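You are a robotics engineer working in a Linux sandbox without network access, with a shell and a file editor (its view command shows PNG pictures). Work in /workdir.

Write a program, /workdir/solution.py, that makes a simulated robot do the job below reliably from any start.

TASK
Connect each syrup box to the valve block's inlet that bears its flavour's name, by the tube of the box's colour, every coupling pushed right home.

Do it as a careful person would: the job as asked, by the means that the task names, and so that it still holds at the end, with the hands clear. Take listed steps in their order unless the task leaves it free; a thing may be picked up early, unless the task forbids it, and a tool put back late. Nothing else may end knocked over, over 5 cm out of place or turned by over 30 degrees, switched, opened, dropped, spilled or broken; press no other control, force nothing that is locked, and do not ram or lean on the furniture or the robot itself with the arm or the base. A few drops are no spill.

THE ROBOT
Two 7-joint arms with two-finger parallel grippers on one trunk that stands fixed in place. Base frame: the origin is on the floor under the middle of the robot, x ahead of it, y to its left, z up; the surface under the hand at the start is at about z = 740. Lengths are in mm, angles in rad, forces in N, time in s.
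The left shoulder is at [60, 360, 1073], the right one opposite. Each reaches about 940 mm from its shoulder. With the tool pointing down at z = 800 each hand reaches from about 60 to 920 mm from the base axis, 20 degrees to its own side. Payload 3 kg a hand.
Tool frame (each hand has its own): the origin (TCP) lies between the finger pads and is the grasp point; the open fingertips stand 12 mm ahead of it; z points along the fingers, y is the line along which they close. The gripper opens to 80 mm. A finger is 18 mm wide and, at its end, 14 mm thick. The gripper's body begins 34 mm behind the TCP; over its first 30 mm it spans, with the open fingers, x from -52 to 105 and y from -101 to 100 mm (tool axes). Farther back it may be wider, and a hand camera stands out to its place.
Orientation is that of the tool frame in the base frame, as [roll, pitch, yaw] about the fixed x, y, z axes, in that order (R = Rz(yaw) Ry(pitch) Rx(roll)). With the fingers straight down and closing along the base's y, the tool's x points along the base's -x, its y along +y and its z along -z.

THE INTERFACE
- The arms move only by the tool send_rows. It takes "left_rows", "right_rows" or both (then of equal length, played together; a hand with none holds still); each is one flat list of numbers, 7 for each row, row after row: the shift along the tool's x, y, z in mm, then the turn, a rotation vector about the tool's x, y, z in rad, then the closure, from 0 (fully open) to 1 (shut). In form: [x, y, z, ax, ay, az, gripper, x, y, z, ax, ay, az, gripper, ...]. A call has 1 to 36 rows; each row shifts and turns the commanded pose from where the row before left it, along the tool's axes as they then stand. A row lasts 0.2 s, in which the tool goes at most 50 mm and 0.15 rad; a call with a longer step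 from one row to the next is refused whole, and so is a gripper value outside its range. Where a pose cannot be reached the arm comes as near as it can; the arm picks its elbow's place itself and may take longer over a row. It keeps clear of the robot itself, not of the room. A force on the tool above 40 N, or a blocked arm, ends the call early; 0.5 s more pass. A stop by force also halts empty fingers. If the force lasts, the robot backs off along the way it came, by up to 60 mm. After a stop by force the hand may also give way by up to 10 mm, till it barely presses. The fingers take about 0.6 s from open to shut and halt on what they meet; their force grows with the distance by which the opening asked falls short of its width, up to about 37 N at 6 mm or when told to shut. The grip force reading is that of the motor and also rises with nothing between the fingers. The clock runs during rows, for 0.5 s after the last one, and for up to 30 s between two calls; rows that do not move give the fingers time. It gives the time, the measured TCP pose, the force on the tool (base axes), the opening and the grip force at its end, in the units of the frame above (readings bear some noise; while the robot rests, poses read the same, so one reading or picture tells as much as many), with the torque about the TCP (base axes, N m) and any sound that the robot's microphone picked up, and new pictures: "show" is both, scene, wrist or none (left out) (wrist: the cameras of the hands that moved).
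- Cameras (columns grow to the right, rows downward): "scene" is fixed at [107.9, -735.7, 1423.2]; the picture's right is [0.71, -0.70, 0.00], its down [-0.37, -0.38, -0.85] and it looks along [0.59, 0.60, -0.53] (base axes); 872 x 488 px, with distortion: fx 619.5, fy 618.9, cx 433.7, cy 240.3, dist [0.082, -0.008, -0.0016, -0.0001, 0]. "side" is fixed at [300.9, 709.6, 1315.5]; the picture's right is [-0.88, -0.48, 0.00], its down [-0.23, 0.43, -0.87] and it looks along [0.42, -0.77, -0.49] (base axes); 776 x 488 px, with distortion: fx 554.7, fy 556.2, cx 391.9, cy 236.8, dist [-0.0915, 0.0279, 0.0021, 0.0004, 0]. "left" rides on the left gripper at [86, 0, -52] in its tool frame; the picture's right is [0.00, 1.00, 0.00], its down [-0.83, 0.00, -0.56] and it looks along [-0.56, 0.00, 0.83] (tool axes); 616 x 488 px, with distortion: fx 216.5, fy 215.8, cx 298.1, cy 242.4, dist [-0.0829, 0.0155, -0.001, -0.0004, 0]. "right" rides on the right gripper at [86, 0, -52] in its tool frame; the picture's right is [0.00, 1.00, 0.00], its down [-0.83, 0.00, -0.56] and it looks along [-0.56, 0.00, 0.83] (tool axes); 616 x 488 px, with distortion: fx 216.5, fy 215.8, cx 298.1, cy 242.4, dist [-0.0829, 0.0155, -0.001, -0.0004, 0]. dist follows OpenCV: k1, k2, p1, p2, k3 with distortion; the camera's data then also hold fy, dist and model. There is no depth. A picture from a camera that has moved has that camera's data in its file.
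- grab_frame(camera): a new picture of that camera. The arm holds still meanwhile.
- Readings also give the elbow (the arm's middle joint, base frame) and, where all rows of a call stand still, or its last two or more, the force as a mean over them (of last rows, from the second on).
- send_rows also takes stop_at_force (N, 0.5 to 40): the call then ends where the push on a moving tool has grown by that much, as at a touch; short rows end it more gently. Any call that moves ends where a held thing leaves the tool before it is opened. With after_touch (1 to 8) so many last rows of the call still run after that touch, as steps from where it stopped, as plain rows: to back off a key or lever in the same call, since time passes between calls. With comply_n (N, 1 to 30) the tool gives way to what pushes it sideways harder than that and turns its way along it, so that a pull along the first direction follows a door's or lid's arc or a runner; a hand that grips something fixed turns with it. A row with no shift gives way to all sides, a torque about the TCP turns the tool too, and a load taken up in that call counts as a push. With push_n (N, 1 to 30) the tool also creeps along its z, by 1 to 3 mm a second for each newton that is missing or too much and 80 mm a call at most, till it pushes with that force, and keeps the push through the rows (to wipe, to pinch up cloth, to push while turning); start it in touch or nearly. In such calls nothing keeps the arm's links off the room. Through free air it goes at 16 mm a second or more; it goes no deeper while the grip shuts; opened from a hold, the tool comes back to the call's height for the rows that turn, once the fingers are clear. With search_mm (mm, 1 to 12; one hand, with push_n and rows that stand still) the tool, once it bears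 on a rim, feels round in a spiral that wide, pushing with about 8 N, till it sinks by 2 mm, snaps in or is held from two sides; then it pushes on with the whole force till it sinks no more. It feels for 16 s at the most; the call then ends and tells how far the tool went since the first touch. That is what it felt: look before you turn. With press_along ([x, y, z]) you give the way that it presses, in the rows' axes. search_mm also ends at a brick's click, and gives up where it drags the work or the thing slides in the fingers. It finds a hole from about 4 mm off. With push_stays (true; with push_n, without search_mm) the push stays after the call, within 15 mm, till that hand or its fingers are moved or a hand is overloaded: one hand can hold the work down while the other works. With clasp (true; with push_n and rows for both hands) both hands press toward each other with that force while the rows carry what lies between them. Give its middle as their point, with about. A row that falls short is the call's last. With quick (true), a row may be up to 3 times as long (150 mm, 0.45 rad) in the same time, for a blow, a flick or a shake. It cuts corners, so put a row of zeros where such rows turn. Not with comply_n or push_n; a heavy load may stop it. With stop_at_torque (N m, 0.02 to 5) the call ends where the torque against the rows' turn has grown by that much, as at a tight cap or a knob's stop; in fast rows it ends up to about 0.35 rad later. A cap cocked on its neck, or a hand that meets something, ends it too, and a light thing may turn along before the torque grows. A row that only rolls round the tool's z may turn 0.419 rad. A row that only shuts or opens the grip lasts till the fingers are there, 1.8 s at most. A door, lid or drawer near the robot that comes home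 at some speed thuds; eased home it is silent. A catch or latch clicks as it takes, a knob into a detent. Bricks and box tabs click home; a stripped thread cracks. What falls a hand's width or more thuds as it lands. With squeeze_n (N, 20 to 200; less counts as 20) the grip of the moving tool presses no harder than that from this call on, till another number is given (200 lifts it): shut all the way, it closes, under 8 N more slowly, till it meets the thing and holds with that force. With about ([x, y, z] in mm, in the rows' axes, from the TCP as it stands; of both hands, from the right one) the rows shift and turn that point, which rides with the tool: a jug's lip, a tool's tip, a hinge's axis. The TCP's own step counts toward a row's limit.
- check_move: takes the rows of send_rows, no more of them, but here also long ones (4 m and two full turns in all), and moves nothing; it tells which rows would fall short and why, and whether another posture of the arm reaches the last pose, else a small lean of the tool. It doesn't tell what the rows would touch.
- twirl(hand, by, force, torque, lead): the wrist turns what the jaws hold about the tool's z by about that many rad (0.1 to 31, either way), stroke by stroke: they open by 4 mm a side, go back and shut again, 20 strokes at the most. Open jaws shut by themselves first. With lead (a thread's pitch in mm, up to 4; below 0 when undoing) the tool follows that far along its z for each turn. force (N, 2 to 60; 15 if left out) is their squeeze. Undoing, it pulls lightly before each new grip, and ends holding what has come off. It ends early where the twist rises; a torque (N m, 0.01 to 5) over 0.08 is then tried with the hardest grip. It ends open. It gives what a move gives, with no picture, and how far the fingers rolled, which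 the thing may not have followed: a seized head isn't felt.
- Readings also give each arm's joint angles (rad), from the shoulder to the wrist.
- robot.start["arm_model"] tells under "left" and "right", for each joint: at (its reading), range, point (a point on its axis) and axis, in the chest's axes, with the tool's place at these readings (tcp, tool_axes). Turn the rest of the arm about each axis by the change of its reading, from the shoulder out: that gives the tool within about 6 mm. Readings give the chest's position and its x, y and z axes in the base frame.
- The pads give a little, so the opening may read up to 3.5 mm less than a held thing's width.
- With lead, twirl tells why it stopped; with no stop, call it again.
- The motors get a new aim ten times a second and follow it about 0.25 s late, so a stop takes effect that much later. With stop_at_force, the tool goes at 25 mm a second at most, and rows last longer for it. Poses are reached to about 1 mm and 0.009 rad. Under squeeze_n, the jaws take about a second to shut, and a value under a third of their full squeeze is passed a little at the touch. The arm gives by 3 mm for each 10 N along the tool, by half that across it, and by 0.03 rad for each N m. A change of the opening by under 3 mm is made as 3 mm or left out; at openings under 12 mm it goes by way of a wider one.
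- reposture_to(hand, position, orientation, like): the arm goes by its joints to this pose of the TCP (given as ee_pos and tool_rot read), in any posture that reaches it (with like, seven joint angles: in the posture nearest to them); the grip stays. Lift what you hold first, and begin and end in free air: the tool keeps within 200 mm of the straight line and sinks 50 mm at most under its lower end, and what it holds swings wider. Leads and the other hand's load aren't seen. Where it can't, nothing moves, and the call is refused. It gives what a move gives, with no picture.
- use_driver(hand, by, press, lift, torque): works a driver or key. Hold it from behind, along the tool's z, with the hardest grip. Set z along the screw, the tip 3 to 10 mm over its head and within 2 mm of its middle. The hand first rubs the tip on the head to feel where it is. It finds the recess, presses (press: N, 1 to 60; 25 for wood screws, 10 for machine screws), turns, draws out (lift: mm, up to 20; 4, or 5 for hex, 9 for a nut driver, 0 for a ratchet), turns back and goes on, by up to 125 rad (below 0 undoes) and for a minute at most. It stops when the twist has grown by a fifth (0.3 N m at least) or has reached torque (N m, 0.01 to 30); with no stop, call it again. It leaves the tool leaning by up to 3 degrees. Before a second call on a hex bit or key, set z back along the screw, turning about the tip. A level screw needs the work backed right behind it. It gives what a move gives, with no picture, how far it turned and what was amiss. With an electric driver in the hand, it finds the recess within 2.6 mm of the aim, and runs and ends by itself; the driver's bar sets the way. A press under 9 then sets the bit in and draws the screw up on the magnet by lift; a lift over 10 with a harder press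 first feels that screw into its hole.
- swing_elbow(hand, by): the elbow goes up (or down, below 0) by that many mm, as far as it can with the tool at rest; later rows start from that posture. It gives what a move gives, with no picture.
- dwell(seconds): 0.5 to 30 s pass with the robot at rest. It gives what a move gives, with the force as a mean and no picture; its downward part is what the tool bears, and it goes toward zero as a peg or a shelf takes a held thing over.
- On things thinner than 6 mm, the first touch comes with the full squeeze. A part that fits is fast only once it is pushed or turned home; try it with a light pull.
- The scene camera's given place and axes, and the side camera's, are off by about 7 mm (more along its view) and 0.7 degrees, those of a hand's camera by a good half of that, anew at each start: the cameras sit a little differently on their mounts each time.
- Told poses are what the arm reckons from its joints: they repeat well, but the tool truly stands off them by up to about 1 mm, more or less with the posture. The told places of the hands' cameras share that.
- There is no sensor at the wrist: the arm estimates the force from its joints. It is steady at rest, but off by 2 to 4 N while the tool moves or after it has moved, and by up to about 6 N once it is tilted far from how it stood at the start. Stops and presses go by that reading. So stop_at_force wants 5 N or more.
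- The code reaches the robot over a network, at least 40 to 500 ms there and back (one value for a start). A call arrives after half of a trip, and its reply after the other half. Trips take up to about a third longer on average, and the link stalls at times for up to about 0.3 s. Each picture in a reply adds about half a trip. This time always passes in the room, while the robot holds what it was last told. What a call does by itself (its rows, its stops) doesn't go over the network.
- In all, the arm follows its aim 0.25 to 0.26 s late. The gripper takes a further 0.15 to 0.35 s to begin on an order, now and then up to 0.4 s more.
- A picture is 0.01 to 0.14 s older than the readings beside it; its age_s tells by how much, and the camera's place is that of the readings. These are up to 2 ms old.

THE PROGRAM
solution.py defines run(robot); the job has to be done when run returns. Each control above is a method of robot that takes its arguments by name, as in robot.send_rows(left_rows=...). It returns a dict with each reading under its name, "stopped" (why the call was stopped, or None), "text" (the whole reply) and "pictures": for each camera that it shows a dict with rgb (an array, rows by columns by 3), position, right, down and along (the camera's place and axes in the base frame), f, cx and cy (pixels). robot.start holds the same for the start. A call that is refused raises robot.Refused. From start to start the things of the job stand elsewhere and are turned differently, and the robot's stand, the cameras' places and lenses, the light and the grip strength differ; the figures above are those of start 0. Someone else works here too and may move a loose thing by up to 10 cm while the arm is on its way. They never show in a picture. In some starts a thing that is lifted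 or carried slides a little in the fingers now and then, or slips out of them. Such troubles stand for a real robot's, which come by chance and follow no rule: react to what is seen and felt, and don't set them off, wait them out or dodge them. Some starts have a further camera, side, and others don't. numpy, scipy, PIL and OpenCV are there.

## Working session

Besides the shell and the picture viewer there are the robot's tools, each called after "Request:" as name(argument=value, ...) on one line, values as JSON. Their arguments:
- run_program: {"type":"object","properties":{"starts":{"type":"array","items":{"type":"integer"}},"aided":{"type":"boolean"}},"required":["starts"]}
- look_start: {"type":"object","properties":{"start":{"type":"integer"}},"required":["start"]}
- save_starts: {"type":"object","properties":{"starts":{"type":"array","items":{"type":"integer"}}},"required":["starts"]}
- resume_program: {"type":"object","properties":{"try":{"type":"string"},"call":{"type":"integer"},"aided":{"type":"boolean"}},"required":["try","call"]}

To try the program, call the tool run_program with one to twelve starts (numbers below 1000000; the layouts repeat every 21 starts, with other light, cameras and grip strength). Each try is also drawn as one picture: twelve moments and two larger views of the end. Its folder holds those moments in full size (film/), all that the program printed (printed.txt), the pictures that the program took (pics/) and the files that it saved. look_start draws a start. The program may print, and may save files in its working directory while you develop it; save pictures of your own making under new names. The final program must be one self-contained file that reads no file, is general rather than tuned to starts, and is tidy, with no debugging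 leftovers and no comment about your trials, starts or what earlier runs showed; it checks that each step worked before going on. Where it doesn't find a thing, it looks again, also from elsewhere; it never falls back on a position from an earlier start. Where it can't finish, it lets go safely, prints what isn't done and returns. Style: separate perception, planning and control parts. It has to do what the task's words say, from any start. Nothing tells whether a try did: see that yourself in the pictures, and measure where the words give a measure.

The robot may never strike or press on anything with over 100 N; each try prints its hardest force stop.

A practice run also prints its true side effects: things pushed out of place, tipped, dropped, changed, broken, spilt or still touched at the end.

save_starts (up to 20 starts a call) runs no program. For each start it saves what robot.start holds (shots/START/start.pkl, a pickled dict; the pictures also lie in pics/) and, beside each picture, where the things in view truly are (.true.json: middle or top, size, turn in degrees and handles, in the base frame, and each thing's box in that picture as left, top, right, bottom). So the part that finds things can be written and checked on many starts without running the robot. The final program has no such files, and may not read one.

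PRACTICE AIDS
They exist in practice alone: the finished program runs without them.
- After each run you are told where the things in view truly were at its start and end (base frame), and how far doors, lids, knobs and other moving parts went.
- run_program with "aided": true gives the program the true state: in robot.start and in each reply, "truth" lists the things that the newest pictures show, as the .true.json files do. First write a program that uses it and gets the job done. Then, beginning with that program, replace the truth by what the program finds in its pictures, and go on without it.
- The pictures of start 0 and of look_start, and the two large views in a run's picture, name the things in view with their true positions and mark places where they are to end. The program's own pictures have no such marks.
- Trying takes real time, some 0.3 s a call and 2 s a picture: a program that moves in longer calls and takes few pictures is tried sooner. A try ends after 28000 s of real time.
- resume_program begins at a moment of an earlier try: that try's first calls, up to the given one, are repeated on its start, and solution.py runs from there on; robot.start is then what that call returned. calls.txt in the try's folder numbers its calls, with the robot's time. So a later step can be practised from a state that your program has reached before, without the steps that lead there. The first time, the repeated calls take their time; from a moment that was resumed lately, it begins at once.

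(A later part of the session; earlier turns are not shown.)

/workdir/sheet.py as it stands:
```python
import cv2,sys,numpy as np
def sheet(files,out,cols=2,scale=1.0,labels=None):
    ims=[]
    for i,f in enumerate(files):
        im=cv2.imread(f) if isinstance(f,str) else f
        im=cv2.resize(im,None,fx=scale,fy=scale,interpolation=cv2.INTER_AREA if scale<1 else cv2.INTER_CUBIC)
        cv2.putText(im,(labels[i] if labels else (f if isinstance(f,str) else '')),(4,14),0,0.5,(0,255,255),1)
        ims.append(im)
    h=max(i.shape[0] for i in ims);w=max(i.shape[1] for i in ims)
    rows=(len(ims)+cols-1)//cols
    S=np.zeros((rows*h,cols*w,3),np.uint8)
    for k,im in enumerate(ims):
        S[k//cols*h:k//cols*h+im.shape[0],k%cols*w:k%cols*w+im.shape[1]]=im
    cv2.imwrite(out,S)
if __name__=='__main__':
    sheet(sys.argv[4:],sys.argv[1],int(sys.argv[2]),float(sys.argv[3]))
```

```bash
cd /workdir && ./lg.sh 040_start128 225 380 | cut -c1-220; ls runs/040_start128; cat lg.sh pic.py
```

```text
[228] c2 at [662 211.6 748 ], h 99 p 0: None
[230] TRUE p 4 0
[235] grip [-1.1 -0 0.3] [-0.7 0.8 2 ] 14.8
[237] port off by [array([-0.3, -0.4, 0 ])]
[237] rolls [(0, 0), (6, -6), (6, 6)]
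[239] held p 6.1
[249] found 11.4 off [0 -0.8 -0.6] 12.1/-10 12.8/-10 16.2/-6! 16.2/-6 16.2/-2 True
[251] saved
[256] c2 at [757.2 -286.6 748 ], h -43 p 0: near the row
[257] hauling it to [621 -228] from [693.3 -219.6 750.4] [-45 0 0] True
[260] grip [-0.5 0.5 -1.2] [-0.2 -0.2 -0.1] 5.5
[268] c2 at [622.6 -327.4 748 ], h -75 p 0: no room fingers
[269] -> [613 -357] by [90 0]
[273] grip [-0.3 0.2 -0.7] [-0.7 2.7 2.7] 28.1
[281] c2 at [615.5 -357.8 748 ], h -88 p 0: None
[283] TRUE p 19 0
[289] grip [0 0.3 -0 ] [0.2 -0.9 1.5] 15.2
[290] rolls [(0, 0), (6, -6), (6, 6)]
[292] held p 22.3
[306] found 11.9 off [0 -1.8 -14.4] 10.1/-14 10.5/-14 11.0/-14 11.9/-16 17.1/-1 23.8/2 False
[307] port off by []
[308] port off by []
[309] port off by []
[310] port off by [array([13 , -7.7, 0 ])]
[310] Looking again, since the port is not where it was.
[314] saved
[327] scan 0~:710,-68/691,474 1~:658,-86/635,456 2:678,-364 3~:697,-578/691,-35 4~:649,-578/670,-38
[327] == tube 2
[332] c2 at [677.9 -364.6 748 ], h -75 p 0: no room fingers
[333] -> [631 -365] by [90 0]
[337] grip [0.6 -0.2 -0.6] [1.4 0.6 2 ] 28.1
[348] c2 at [631.9 -365.4 748 ], h -87 p 0: None
[350] TRUE p 13 0
[355] grip [-0.1 0.8 0.9] [-1.5 -1.3 1.7] 15.2
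[356] rolls [(0, 0), (6, -6), (6, 6)]
[358] held p 17.2
[372] found 18.7 off [0 -6.8 -12.3] 18.7/-4 19.9/-14 20.2/-14 21.3/-15 21.7/-15 23.7/-14 False
[373] port off by []
[374] port off by []
[375] port off by []
[376] port off by []
[376] Looking again, since the port is not where it was.
[380] saved
calls.txt
film
film.png
log.txt
pics
printed.txt
shots.txt
solution.py
state1069.pkl
state1118.pkl
state1174.pkl
state118.pkl
state1231.pkl
state1290.pkl
state1334.pkl
state1385.pkl
state1426.pkl
state150.pkl
state1515.pkl
state179.pkl
state24.pkl
state251.pkl
state314.pkl
state380.pkl
state445.pkl
state507.pkl
state56.pkl
state569.pkl
state629.pkl
state691.pkl
state750.pkl
state801.pkl
state829.pkl
state87.pkl
state888.pkl
state941.pkl
state998.pkl
#!/bin/bash
# lg.sh RUN [from] [to]
python3 - "$@" <<'PY'
import sys,re
a=int(sys.argv[2]) if len(sys.argv)>2 else 0; b=int(sys.argv[3]) if len(sys.argv)>3 else 10**6
for l in open(f'/workdir/runs/{sys.argv[1]}/log.txt'):
    m=re.match(r'\[(\d+) (\d+)s\]',l)
    if m and a<=int(m[1])<=b:
        l=re.sub(r'(?<=.)\[\d+ \d+s\]','',l); l=re.sub(r' \d+s\]',']',l,count=1); l=re.sub(r' +',' ',l).replace('[ ','[').replace('coupling ','c').replace('heading','h').replace('pitch','p').replace('it is too ','').replace('there is no room for the','no room').replace('moving it to','->').replace('. ',' ').replace('.]',']')
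        print(l.rstrip()[:150])
PY
# pic.py RUN call_from call_to [n] [scale]: pictures taken between those calls
import glob,os,sys,json,re
from sheet import sheet
D='runs/'+sys.argv[1]; a,b=int(sys.argv[2]),int(sys.argv[3]); n=int(sys.argv[4]) if len(sys.argv)>4 else 6; sc=float(sys.argv[5]) if len(sys.argv)>5 else 0.7
num=lambda f:int(os.path.basename(f).split('_')[0])
fs=sorted(glob.glob(D+'/pics/*.png'),key=num)
idx={}
if os.path.exists(D+'/shots.txt'):
    cs=[int(l) for l in open(D+'/shots.txt')]
    own=[f for f in fs if num(f)>0][-len(cs):]
    idx={f:c for f,c in zip(own,cs)}
else: idx={f:num(f) for f in fs}
sel=[f for f in fs if a<=idx.get(f,-1)<=b]
print([idx[f] for f in sel])
if len(sel)>n: sel=[sel[round(i*(len(sel)-1)/(n-1))] for i in range(n)]
sheet(sel,'view/a.jpg',3,sc,[f'{idx[f]} '+os.path.basename(f) for f in sel])
```

```bash
cd /workdir && python3 pic.py 040_start128 292 310 6 0.9; tail -40 runs/040_start128/printed.txt | cut -c1-250; grep -n "" runs/040_start128/calls.txt | sed -n 292,312p | cut -c1-260
```

```text
[292, 307, 308, 309, 310]
[1419] Looking again, since the coupling has turned in the fingers.
[1508] Looking again, since the port is not where it was.
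[1576] Not done: the tube of box 1 from the left is not in its box.
[1576] Not done: the tube of box 1 from the left is not in its inlet.
[1576] Not done: the tube of box 2 from the left is not in its box.
[1576] Not done: the tube of box 2 from the left is not in its inlet.
[1576] Not done: the tube of box 3 from the left is not in its inlet.
[1576] Not done: the tube of box 4 from the left is not in its box.
[1576] Not done: the tube of box 4 from the left is not in its inlet.
[1576] Not done: the tube of box 5 from the left is not in its box.
[1576] Not done: the tube of box 5 from the left is not in its inlet.
Traceback (most recent call last):
  File "solution.py", line 2051, in run
    job.work()
    ~~~~~~~~^^
  File "solution.py", line 1973, in work
    if not self.step():
           ~~~~~~~~~^^
  File "solution.py", line 1966, in step
    self.connect(tube)
    ~~~~~~~~~~~~^^^^^^
  File "solution.py", line 1942, in connect
    self.plug_first(tube)
    ~~~~~~~~~~~~~~~^^^^^^
  File "solution.py", line 1923, in plug_first
    self.lead_to_inlet(arm, tube)
    ~~~~~~~~~~~~~~~~~~^^^^^^^^^^^
  File "solution.py", line 1908, in lead_to_inlet
    self.plug(arm, tube, tube.inlet)
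    ~~~~~~~~~^^^^^^^^^^^^^^^^^^^^^^^
  File "solution.py", line 1854, in plug
    if self.push_home(arm, port, axes, self.set_in(arm, tube.colour, port, axes, search)):
                                       ~~~~~~~~~~~^^^^^^^^^^^^^^^^^^^^^^^^^^^^^^^^^^^^^^
  File "solution.py", line 1796, in set_in
    raise Mishap("the coupling has turned in the fingers")
<run_path>.Mishap: the coupling has turned in the fingers
292:292 691.0 s send_rows
293:293 692.6 s send_rows
294:294 694.5 s send_rows
295:295 695.5 s send_rows
296:296 696.5 s send_rows
297:297 697.6 s send_rows
298:298 715.6 s send_rows
299:299 718.5 s send_rows
300:300 721.3 s send_rows
301:301 724.1 s send_rows
302:302 727.0 s send_rows
303:303 729.8 s send_rows
304:304 732.7 s send_rows
305:305 735.5 s send_rows
306:306 738.9 s send_rows
307:307 741.2 s send_rows
308:308 742.5 s send_rows
309:309 744.2 s send_rows
310:310 746.4 s send_rows
311:311 757.3 s send_rows
312:312 761.0 s send_rows
```

View /workdir/view/a.jpg

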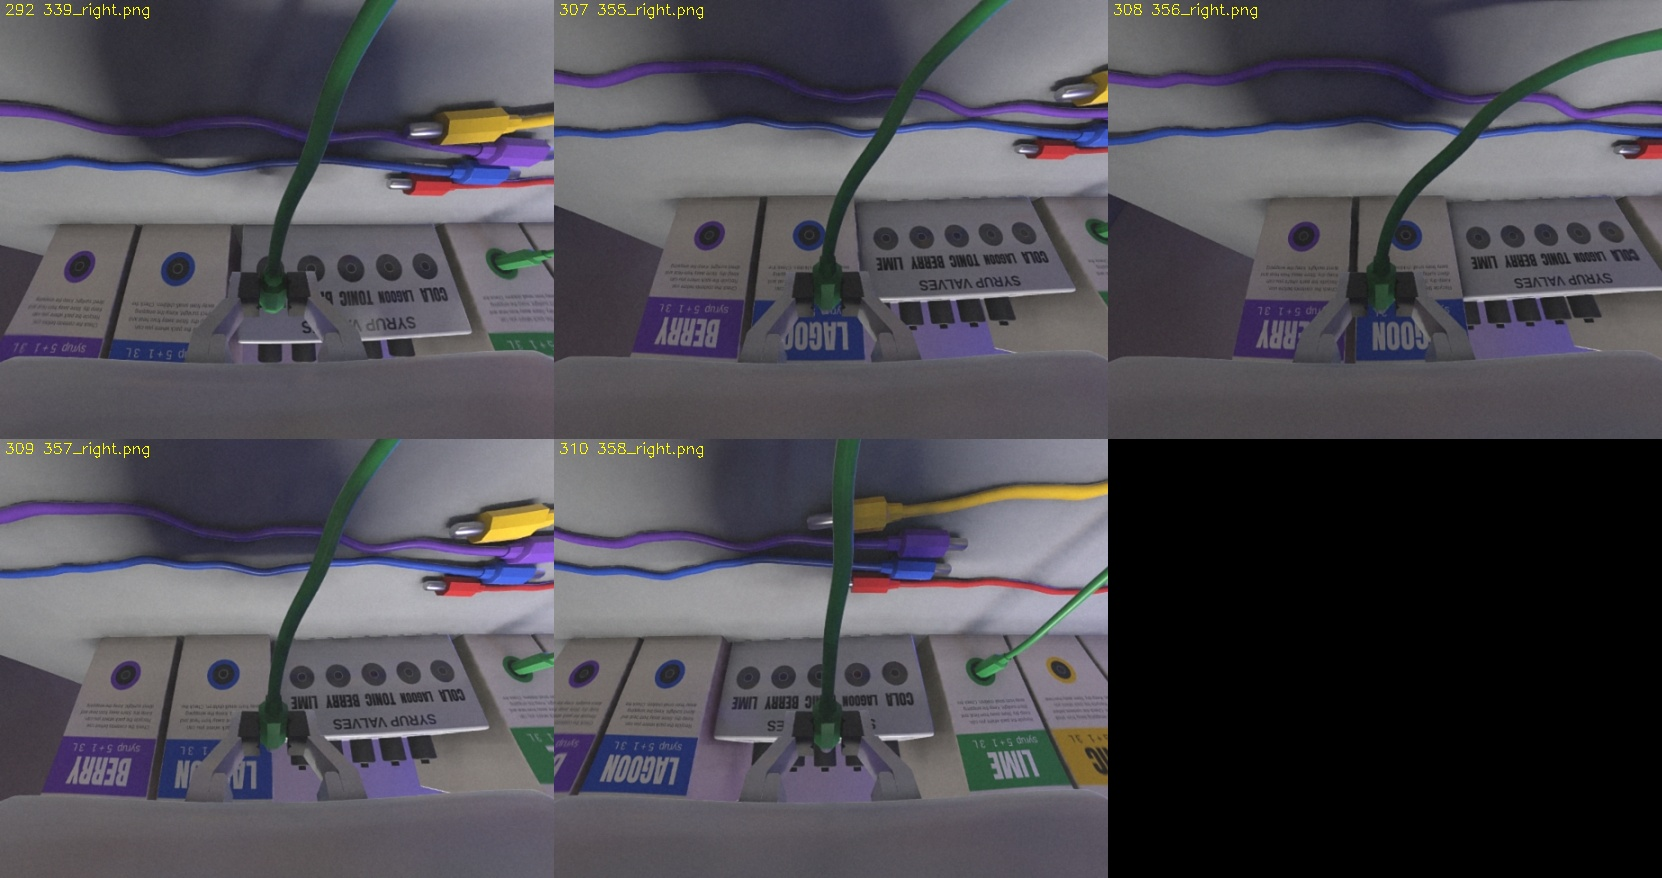

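```bash
cd /workdir && ./lg.sh 040_start128 560 700 | cut -c1-200; echo; ./lg.sh 040_start139 222 640 | cut -c1-170
```

```text
[561] found 24.9 off [0 3.6 -14.3] False
[562] port off by []
[563] port off by []
[564] port off by []
[565] port off by []
[565] Looking again, since the port is not where it was.
[569] saved
[582] scan 0~:710,-68/691,477 1~:664,-86/635,456 2:681,-371 3~:697,-578/692,-35 4~:649,-575/670,-38
[582] == tube 2
[587] c2 at [681.7 -371.6 748 ], h -76 p 0: no room fingers
[588] -> [625 -372] by [90 0]
[595] grip [0.4 -0.6 -1.1] [0.8 2.1 3 ] 28.1
[603] c2 at [624.3 -370.5 748 ], h -91 p 0: None
[605] TRUE p 0 -4
[611] grip [-0.3 -0.3 -0.5] [-1.4 -0.3 0.5] 14.8
[612] rolls [(0, 0), (6, -6), (6, 6)]
[614] held p -0.1
[621] found 21.2 off [0 -4.6 -1.5] 21.8/-10 22.6/-13 23.3/-12 False
[622] port off by []
[623] port off by []
[624] port off by []
[625] port off by []
[625] Looking again, since the port is not where it was.
[629] saved
[643] scan 0~:709,-68/691,477 1~:664,-86/635,456 2:681,-369 3~:695,-578/692,-38 4~:649,-575/670,-38
[643] == tube 1
[646] c1 at [636.2 455.9 748 ], h 88 p 0: None
[648] TRUE p 13 0
[654] grip [0.4 0.4 0.7] [0.6 -0.2 1.6] 14.8
[664] rolls [(0, 0), (6, -6), (6, 6)]
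[666] held p 18.5
[681] found 14.7 off [0 1 -17] 14.3/-14 14.7/-11 15.7/-13 16.6/-13 17.7/-16 18.5/-15 19.4/-13 21.8/-14 23.8/-15 False
[682] port off by []
[683] port off by [array([11.8, -12.3, 0 ])]
[684] port off by [array([11.8, -12.3, 0 ])]
[684] Looking again, since the port is not where it was.
[691] saved

[224] c2 at [667 240.6 748.5], h 98 p 0: None
[226] TRUE p 16 0
[232] grip [-0 -0.5 0.1] [1.1 1.8 -0.9] 15.2
[234] port off by [array([0.1, -0.2, 0 ])]
[234] rolls [(0, 0), (6, -6), (6, 6)]
[236] held p 18.6
[251] found 9.4 off [0 -1.7 -13.4] 9.1/-9 9.5/-13 9.8/-16 9.9/-15 10.1/-18 10.1/-15 10.6/-18 11.2/-19 11.5/-18 12.1/-20 False
[252] port off by [array([3.7, 0.8, 0 ])]
[253] port off by [array([3.7, 0.8, 0 ]), array([4.2, 0.9, 0 ])]
[253] rolls [(0, 0), (6, -6), (6, 6)]
[255] held p 17.0
[272] found 11.9 off [0 -0.1 -11.8] 9.5/-13 9.7/-17 9.8/-16 9.8/-17 9.9/-17 10.1/-18 10.3/-19 10.8/-19 14.6/-9 False
[272] Looking again, since the cdid not snap into the port.
[277] saved
[291] scan 0~:712,-92/694,453 1~:583,-128/637,408 2~:693,-311/657,231 3~[2]:688,-560/693,-20 4~[2]:618,-572/675,-20
[297] box looked for 2 Port(centre=array([803.9, 82.4, 792.6]), on_box=True, h=-0.008726646259971648, plugged=False)
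[297] == shift 2 -1 448 None -1
[301] c2 at [693.5 -309.5 748.5], h -79 p 0: no room fingers
[304] -> [639 -463] by [90 0]
[308] grip [-0.1 -0.1 -1.4] [-0.8 1.9 3.3] 28.1
[318] saved
[329] scan 0~:712,-92/694,453 1~:583,-128/637,408 2~:642,-461/660,84 3~:688,-560/693,-20 4~[2]:597,-569/673,-35
[329] == tube 2
[332] c2 at [657.8 78 748.5], h 90 p 0: no room camera
[333] -> [651 138] by [-90 0]
[340] grip [0.2 -0.1 -1.3] [-0.2 2.5 3 ] 28.1
[349] c2 at [650 139.2 748.5], h 90 p 0: None
[351] TRUE p 19 0
[357] grip [0 0.3 -0.3] [0.5 1.6 0 ] 14.8
[359] port off by [array([0.7, -0.3, 0 ])]
[359] rolls [(0, 0), (6, -6), (6, 6)]
[361] held p 23.8
[362] THUD
[373] found 10.3 off [0 2.2 -13.2] 10.3/-4 11.7/-10 13.0/-8 16.9/-4 18.8/-11 False
[374] port off by []
[375] port off by []
[376] port off by [array([7.6, 3.1, 0 ])]
[377] port off by [array([7.6, 3.1, 0 ]), array([8.8, 3.5, 0 ])]
[377] rolls [(0, 0), (6, -6), (6, 6)]
[379] held p 5.0
[392] found 10.9 off [0 -0.5 -1.7] 11.2/-11 12.0/-11 13.0/-12 14.8/-12 16.8/-9 19.0/-12 False
[392] Looking again, since the cdid not snap into the port.
[397] saved
[411] scan 0~:712,-92/694,453 1: 2~:625,-362/669,156 3~:688,-560/693,-20 4~[2]:598,-533/678,0
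[416] box looked for 2 Port(centre=array([818.2, 84.9, 792.4]), on_box=True, h=-0.0174532925199433, plugged=False)
[416] == tube 2
[419] c2 at [669.5 153.7 748.5], h 61 p 0: None
[421] TRUE p 13 0
[424] grip [-0.9 -0.5 0.4] [1.4 0.3 -1.3] 14.8
[426] port off by [array([0.9, -0.2, 0 ])]
[426] rolls [(0, 0), (6, -6), (6, 6)]
[428] held p 16.8
[440] found 10.9 off [0 -3.5 -9.1] 11.9/-5 14.3/-6 16.7/-10 18.6/-10 False
[441] port off by []
[442] port off by []
[443] port off by []
[444] port off by [array([11.8, -5.3, 0 ])]
[444] Looking again, since the port is not where it was.
[448] saved
[462] scan 0~:712,-92/694,453 1: 2~:619,-383/667,153 3~:688,-560/691,-20 4~[2]:598,-533/676,0
[468] box looked for 2 Port(centre=array([829.2, 79.9, 792.4]), on_box=True, h=0.017453292519943295, plugged=False)
[468] == tube 2
[471] c2 at [668.3 150.8 748.5], h 78 p 0: None
[473] TRUE p 25 0
[479] grip [-0.2 0 -0 ] [0.1 1.4 -1.7] 14.4
[481] port off by [array([0.5, -0 , 0 ])]
[481] rolls [(78, 0), (83, -6), (85, 6)]
[483] held p 26.7
[483] Looking again, since the chas turned in the fingers.
[488] saved
[502] scan 0~:712,-92/694,453 1: 2~:619,-347/684,165 3~:688,-560/691,-20 4~[2]:598,-533/676,0
[502] == tube 2
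[506] c2 at [685.4 163.7 748.5], h 55 p 0: None
[508] TRUE p 0 0
[511] grip [0.4 0 0.7] [1.9 0.9 -2.3] 14.8
[513] port off by [array([1.1, -0.4, 0 ])]
[513] rolls [(83, 0), (88, -6), (90, 6)]
[515] held p 3.2
[522] STOP stopped in row 3 (left hand): the force on the tool passed its limit at 40 N (the readings are from after the
[523] STOP stopped in row 4 (left hand): the force on the tool passed its limit at 40 N (the readings are from after the
[525] STOP stopped in row 3 (left hand): the force on the tool passed its limit at 40 N (the readings are from after the
[526] STOP stopped in row 3 (left hand): the force on the tool passed its limit at 40 N (the readings are from after the
[527] STOP stopped in row 10 (left hand): the force on the tool passed its limit at 40 N (the readings are from after the
[528] STOP stopped in row 4 (left hand): the force on the tool passed its limit at 40 N (the readings are from after the
[529] STOP stopped in row 3 (left hand): the force on the tool passed its limit at 40 N (the readings are from after the
[530] STOP stopped in row 3 (left hand): the force on the tool passed its limit at 40 N (the readings are from after the
[531] found 11.1 off [0 -0.8 0.8] 11.1/-6 11.0/-3 11.7/-10 12.3/-3 12.5/-5 13.2/-6 13.4/-6 13.5/-3 13.6/-3 False
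[532] port off by [array([3.4, -2.8, 0 ])]
[533] port off by [array([3.4, -2.8, 0 ]), array([3.2, -2.5, 0 ])]
[533] rolls [(109, 0), (113, -30), (115, -6)]
[535] held p 1.0
[542] STOP stopped in row 4 (left hand): the force on the tool passed its limit at 40 N (the readings are from after the
[543] STOP stopped in row 4 (left hand): the force on the tool passed its limit at 40 N (the readings are from after the
[544] STOP stopped in row 4 (left hand): the force on the tool passed its limit at 40 N (the readings are from after the
[545] STOP stopped in row 3 (left hand): the force on the tool passed its limit at 40 N (the readings are from after the
[546] STOP stopped in row 3 (left hand): the force on the tool passed its limit at 40 N (the readings are from after the
[547] STOP stopped in row 3 (left hand): the force on the tool passed its limit at 40 N (the readings are from after the
[548] STOP stopped in row 3 (left hand): the force on the tool passed its limit at 40 N (the readings are from after the
[549] STOP stopped in row 3 (left hand): the force on the tool passed its limit at 40 N (the readings are from after the
[550] STOP stopped in row 3 (left hand): the force on the tool passed its limit at 40 N (the readings are from after the
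[551] found 9.9 off [0 -0.8 2.1] 10.2/-0 10.5/-0 11.1/-1 10.9/1 11.6/-1 11.6/-1 11.8/-1 12.1/-0 12.2/-0 False
[551] Looking again, since the cdid not snap into the port.
[556] saved
[569] scan 0~:712,-92/694,453 1: 2~:619,-377/667,159 3~:688,-560/693,-20 4~[2]:598,-533/678,0
[575] box looked for 2 Port(centre=array([832.5, 77.2, 792.4]), on_box=True, h=0.017453292519943295, plugged=False)
[575] == tube 2
[578] c2 at [669.1 158 748.5], h 78 p 0: None
[580] TRUE p 0 0
[586] grip [0.3 0.4 0.4] [0.7 0.6 -1.5] 15.2
[588] port off by [array([2.1, -3.6, 0 ])]
[589] port off by [array([2.1, -3.6, 0 ]), array([1.6, -3.7, 0 ])]
[589] rolls [(127, 0), (130, -30), (132, -6)]
[591] held p 5.8
[598] STOP stopped in row 4 (left hand): the force on the tool passed its limit at 40 N (the readings are from after the
[599] STOP stopped in row 3 (left hand): the force on the tool passed its limit at 40 N (the readings are from after the
[600] STOP stopped in row 3 (left hand): the force on the tool passed its limit at 40 N (the readings are from after the
[601] STOP stopped in row 3 (left hand): the force on the tool passed its limit at 40 N (the readings are from after the
[602] STOP stopped in row 3 (left hand): the force on the tool passed its limit at 40 N (the readings are from after the
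[603] STOP stopped in row 3 (left hand): the force on the tool passed its limit at 40 N (the readings are from after the
[604] STOP stopped in row 4 (left hand): the force on the tool passed its limit at 40 N (the readings are from after the
[605] STOP stopped in row 3 (left hand): the force on the tool passed its limit at 40 N (the readings are from after the
[606] STOP stopped in row 3 (left hand): the force on the tool passed its limit at 40 N (the readings are from after the
[607] found 10.3 off [0 -2.4 1.5] 10.3/-2 10.3/-5 10.4/-2 10.5/-2 10.5/-0 10.9/-3 11.3/-2 12.4/-1 12.4/-4 False
[608] port off by [array([3.6, -3.9, 0 ])]
[609] port off by [array([3.6, -3.9, 0 ]), array([3.6, -3.6, 0 ])]
[609] rolls [(156, 0), (158, -30), (161, -6)]
[611] held p 1.8
[617] STOP stopped in row 4 (left hand): the force on the tool passed its limit at 40 N (the readings are from after the
[618] STOP stopped in row 5 (left hand): the force on the tool passed its limit at 40 N (the readings are from after the
[619] STOP stopped in row 3 (left hand): the force on the tool passed its limit at 40 N (the readings are from after the
[620] STOP stopped in row 3 (left hand): the force on the tool passed its limit at 40 N (the readings are from after the
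[621] STOP stopped in row 2 (left hand): the force on the tool passed its limit at 40 N (the readings are from after the
[622] STOP stopped in row 3 (left hand): the force on the tool passed its limit at 40 N (the readings are from after the
[623] STOP stopped in row 3 (left hand): the force on the tool passed its limit at 40 N (the readings are from after the
[624] STOP stopped in row 3 (left hand): the force on the tool passed its limit at 40 N (the readings are from after the
[625] STOP stopped in row 3 (left hand): the force on the tool passed its limit at 40 N (the readings are from after the
[626] found 9.5 off [0 0.6 3 ] 9.3/-2 9.5/1 10.0/-0 10.1/2 10.3/0 10.2/-1 10.6/0 10.9/-1 11.6/-0 False
[626] Looking again, since the cdid not snap into the port.
[632] saved
```

```bash
cd /workdir && ./lg.sh 040_start127 930 1250 | cut -c1-170
```

```text
[933] scan 0~:715,-18/706,524 3~:721,-528/700,14
[933] == tube 3
[936] c3 at [722.5 -528.3 748.7], h -85 p 0: None
[938] TRUE p 7 0
[941] grip [0.1 0.5 -0 ] [-0.8 0.5 -0.9] 14.7
[951] rolls [(24, 0), (34, -6), (40, 6)]
[953] held p 14.3
[972] found 6.7 off [0 -1.5 -1.2] 7.9/-7 9.7/-4 11.7/-6 12.5/-15 13.0/-15 13.4/-15 13.9/-16 14.2/-16 14.7/-18 16.9/-16 18.9/-17! 18.9/-9 18.8/-3 True
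[974] saved
[979] c3 at [616.9 -428 748.7], h -77 p 0: None
[981] TRUE p 4 0
[984] grip [-0.4 0.3 -0 ] [-2.5 0 -0.1] 15.1
[986] port off by [array([-0.6, -0.3, 0 ])]
[986] rolls [(0, 0), (6, -6), (6, 6)]
[988] held p 6.6
[1001] found 10.6 off [0 -0.1 -1.6] 11.3/-8 12.1/-10 12.8/-13 13.4/-16 17.0/-8! 17.0/-9 17.0/-4 True
[1003] saved
[1014] scan 0~:721,-270/707,275
[1014] == shift 0 1 493 None 1
[1017] c0 at [706.4 270.8 748.7], h 92 p 0: near the row
[1020] c0 at [706.7 270.7 748.7], h 91 p 0: near the row
[1023] c0 at [706 270.7 748.7], h 92 p 0: near the row
[1026] c0 at [706.2 270.9 748.7], h 91 p 0: near the row
[1029] c0 at [706.4 270.7 748.7], h 92 p 0: near the row
[1032] c0 at [706.4 270.8 748.7], h 91 p 0: near the row
[1035] c0 at [706.4 270.1 748.7], h 91 p 0: near the row
[1038] c0 at [705.9 270.2 748.7], h 90 p 0: near the row
[1038] Looking again, since the ccould not be freed.
[1038] saved
[1049] scan 0~:721,-270/707,275
[1049] == shift 0 1 493 None 1
[1053] c0 at [706.6 271 748.7], h 92 p 0: near the row
[1056] c0 at [706.3 270.6 748.7], h 91 p 0: near the row
[1059] c0 at [706.1 270.9 748.7], h 92 p 0: near the row
[1062] c0 at [706.5 270.9 748.7], h 91 p 0: near the row
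[1065] c0 at [706.1 270.1 748.7], h 90 p 0: near the row
[1068] c0 at [706 270.2 748.7], h 90 p 0: near the row
[1071] c0 at [706.1 270.2 748.7], h 91 p 0: near the row
[1074] c0 at [706.1 270.2 748.7], h 90 p 0: near the row
[1074] Looking again, since the ccould not be freed.
[1074] saved
[1085] scan 0~:721,-270/707,272
[1085] == shift 0 1 493 None 1
[1089] c0 at [706.2 270.7 748.7], h 91 p 0: near the row
[1092] c0 at [706.3 270.7 748.7], h 91 p 0: near the row
[1095] c0 at [706.1 270.8 748.7], h 92 p 0: near the row
[1098] c0 at [706.4 270.9 748.7], h 91 p 0: near the row
[1101] c0 at [706.5 271.1 748.7], h 91 p 0: near the row
[1104] c0 at [706.4 270.9 748.7], h 92 p 0: near the row
[1107] c0 at [706.1 270.3 748.7], h 91 p 0: near the row
[1110] c0 at [705.9 270.3 748.7], h 91 p 0: near the row
[1110] Looking again, since the ccould not be freed.
[1110] saved
[1121] scan 0~:721,-270/707,275
[1121] == shift 0 1 493 None 1
[1125] c0 at [706.6 270.9 748.7], h 92 p 0: near the row
[1128] c0 at [706.1 270.8 748.7], h 92 p 0: near the row
[1131] c0 at [706.3 270.9 748.7], h 92 p 0: near the row
[1134] c0 at [706.1 270.8 748.7], h 92 p 0: near the row
[1137] c0 at [706.4 270.4 748.7], h 90 p 0: near the row
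[1140] c0 at [706.4 270.6 748.7], h 91 p 0: near the row
[1143] c0 at [706.2 270.2 748.7], h 90 p 0: near the row
[1146] c0 at [705.8 270.2 748.7], h 91 p 0: near the row
[1146] Looking again, since the ccould not be freed.
[1146] saved
[1157] scan 0~:721,-270/707,275
[1157] == shift 0 1 493 None 1
[1162] c0 at [706 270.8 748.7], h 91 p 0: near the row
[1165] c0 at [706.3 270.6 748.7], h 91 p 0: near the row
[1168] c0 at [706.2 270.4 748.7], h 90 p 0: near the row
[1171] c0 at [706.3 270.1 748.7], h 90 p 0: near the row
[1174] c0 at [706.1 270.3 748.7], h 91 p 0: near the row
[1177] c0 at [706.4 270.3 748.7], h 91 p 0: near the row
[1180] c0 at [706.4 271 748.7], h 91 p 0: near the row
[1183] c0 at [706.4 270.9 748.7], h 91 p 0: near the row
[1183] Looking again, since the ccould not be freed.
[1183] saved
[1195] scan 0~:721,-270/707,275
[1195] == shift 0 1 493 None 1
[1200] c0 at [706.3 271 748.7], h 92 p 0: near the row
[1203] c0 at [706 270.8 748.7], h 91 p 0: near the row
[1206] c0 at [705.7 270.3 748.7], h 90 p 0: near the row
[1209] c0 at [706.5 270.8 748.7], h 91 p 0: near the row
[1212] c0 at [706.7 270.7 748.7], h 91 p 0: near the row
[1215] c0 at [706.2 270.2 748.7], h 90 p 0: near the row
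[1218] c0 at [706.2 270.8 748.7], h 92 p 0: near the row
[1221] c0 at [706.6 270.9 748.7], h 91 p 0: near the row
[1221] Looking again, since the ccould not be freed.
[1221] saved
[1233] scan 0~:721,-270/707,275
[1233] == tube 0
[1238] c0 at [706 270.7 748.7], h 92 p 0: near the row
[1241] c0 at [706.5 270.9 748.7], h 91 p 0: near the row
[1244] c0 at [706 270.9 748.7], h 91 p 0: near the row
[1247] c0 at [706.3 270.9 748.7], h 92 p 0: near the row
[1250] c0 at [706.3 270.7 748.7], h 91 p 0: near the row
```

```bash
cd /workdir && ./lg.sh 040_start139 1 224 | cut -c1-170; python3 pic.py 040_start139 329 376 9 0.85
```

```text
[24] [795.4 -99.5 792.5] [537.4 536.9 -659.7]
[24] saved
[36] scan 0~:724,-239/736,303 1~:664,-383/642,159 2~:738,-347/768,195 3~:705,-359/706,183 4~:615,-302/609,255
[36] == shift 4 -1 565 None -1
[40] c4 at [617.5 -303.6 748.5], h -88 p 0: None
[43] -> [621 -580] by [90 0]
[50] grip [1 0.3 -1.2] [-1.6 0.4 4.9] 28.1
[59] saved
[70] scan 0~:724,-239/736,303 1~:664,-383/642,159 2~:738,-347/768,195 3~:705,-362/706,183 4~:619,-578/615,-35
[70] == shift 1 1 442 None 1
[73] c1 at [641.1 158.8 748.5], h 92 p 0: None
[76] -> [639 457] by [-90 0]
[83] grip [0.6 0.1 -1.2] [-1.8 0.7 2.4] 28.1
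[91] saved
[103] scan 0~:724,-239/736,303 1~:651,-86/637,459 2~:739,-347/768,195 3~:705,-359/708,183 4~:618,-578/615,-35
[103] == shift 3 -1 565 None -1
[106] c3 at [704.1 -358.4 748.5], h -90 p 0: near the row
[109] -> [687 -580] by [90 0]
[113] grip [0.5 0.5 -1 ] [0.1 0.2 3.5] 28.1
[120] saved
[131] scan 0~:723,-242/736,303 1~:651,-86/639,459 2~:739,-347/768,195 3~:687,-578/702,-38 4~:619,-578/615,-35
[131] == shift 0 1 442 None 1
[134] c0 at [735.7 297.2 748.5], h 87 p 0: near the row
[137] -> [693 457] by [-90 0]
[142] grip [-0 -0.2 -1.3] [-1 1.8 1.3] 28.1
[149] saved
[160] scan 0~:721,-86/693,459 1~:652,-86/637,459 2~:738,-347/768,195 3~:687,-578/702,-38 4~:619,-578/615,-35
[160] == shift 4 1 -48 [652 680] -1
[163] c4 at [611.8 -37.6 748.5], h 91 p 0: None
[164] -> [675 -38] by [-90 0]
[171] grip [1 -0.2 -1.3] [-1.1 0.9 1.1] 28.1
[178] saved
[189] scan 0~:721,-86/693,459 1~:651,-86/639,459 2~:739,-347/768,195 3~:687,-578/702,-38 4~:619,-572/673,-35
[189] == tube 2
[192] c2 at [767.4 193.2 748.5], h 84 p 0: near the row
[193] -> [669 193] by [-90 26]
[199] grip [-0.2 0.1 -1 ] [0.8 1 -1.1] 28.1
[211] c2 at [668.6 194.6 748.5], h 104 p 0: near the row
[212] -> [669 240] by [-90 0]
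[216] grip [0.5 -0.2 -1.4] [-0.3 0.8 2.4] 28.1
[224] c2 at [667 240.6 748.5], h 98 p 0: None
[329, 330, 331, 332, 334, 347, 348, 349, 351, 359, 361, 374, 375, 376]
```

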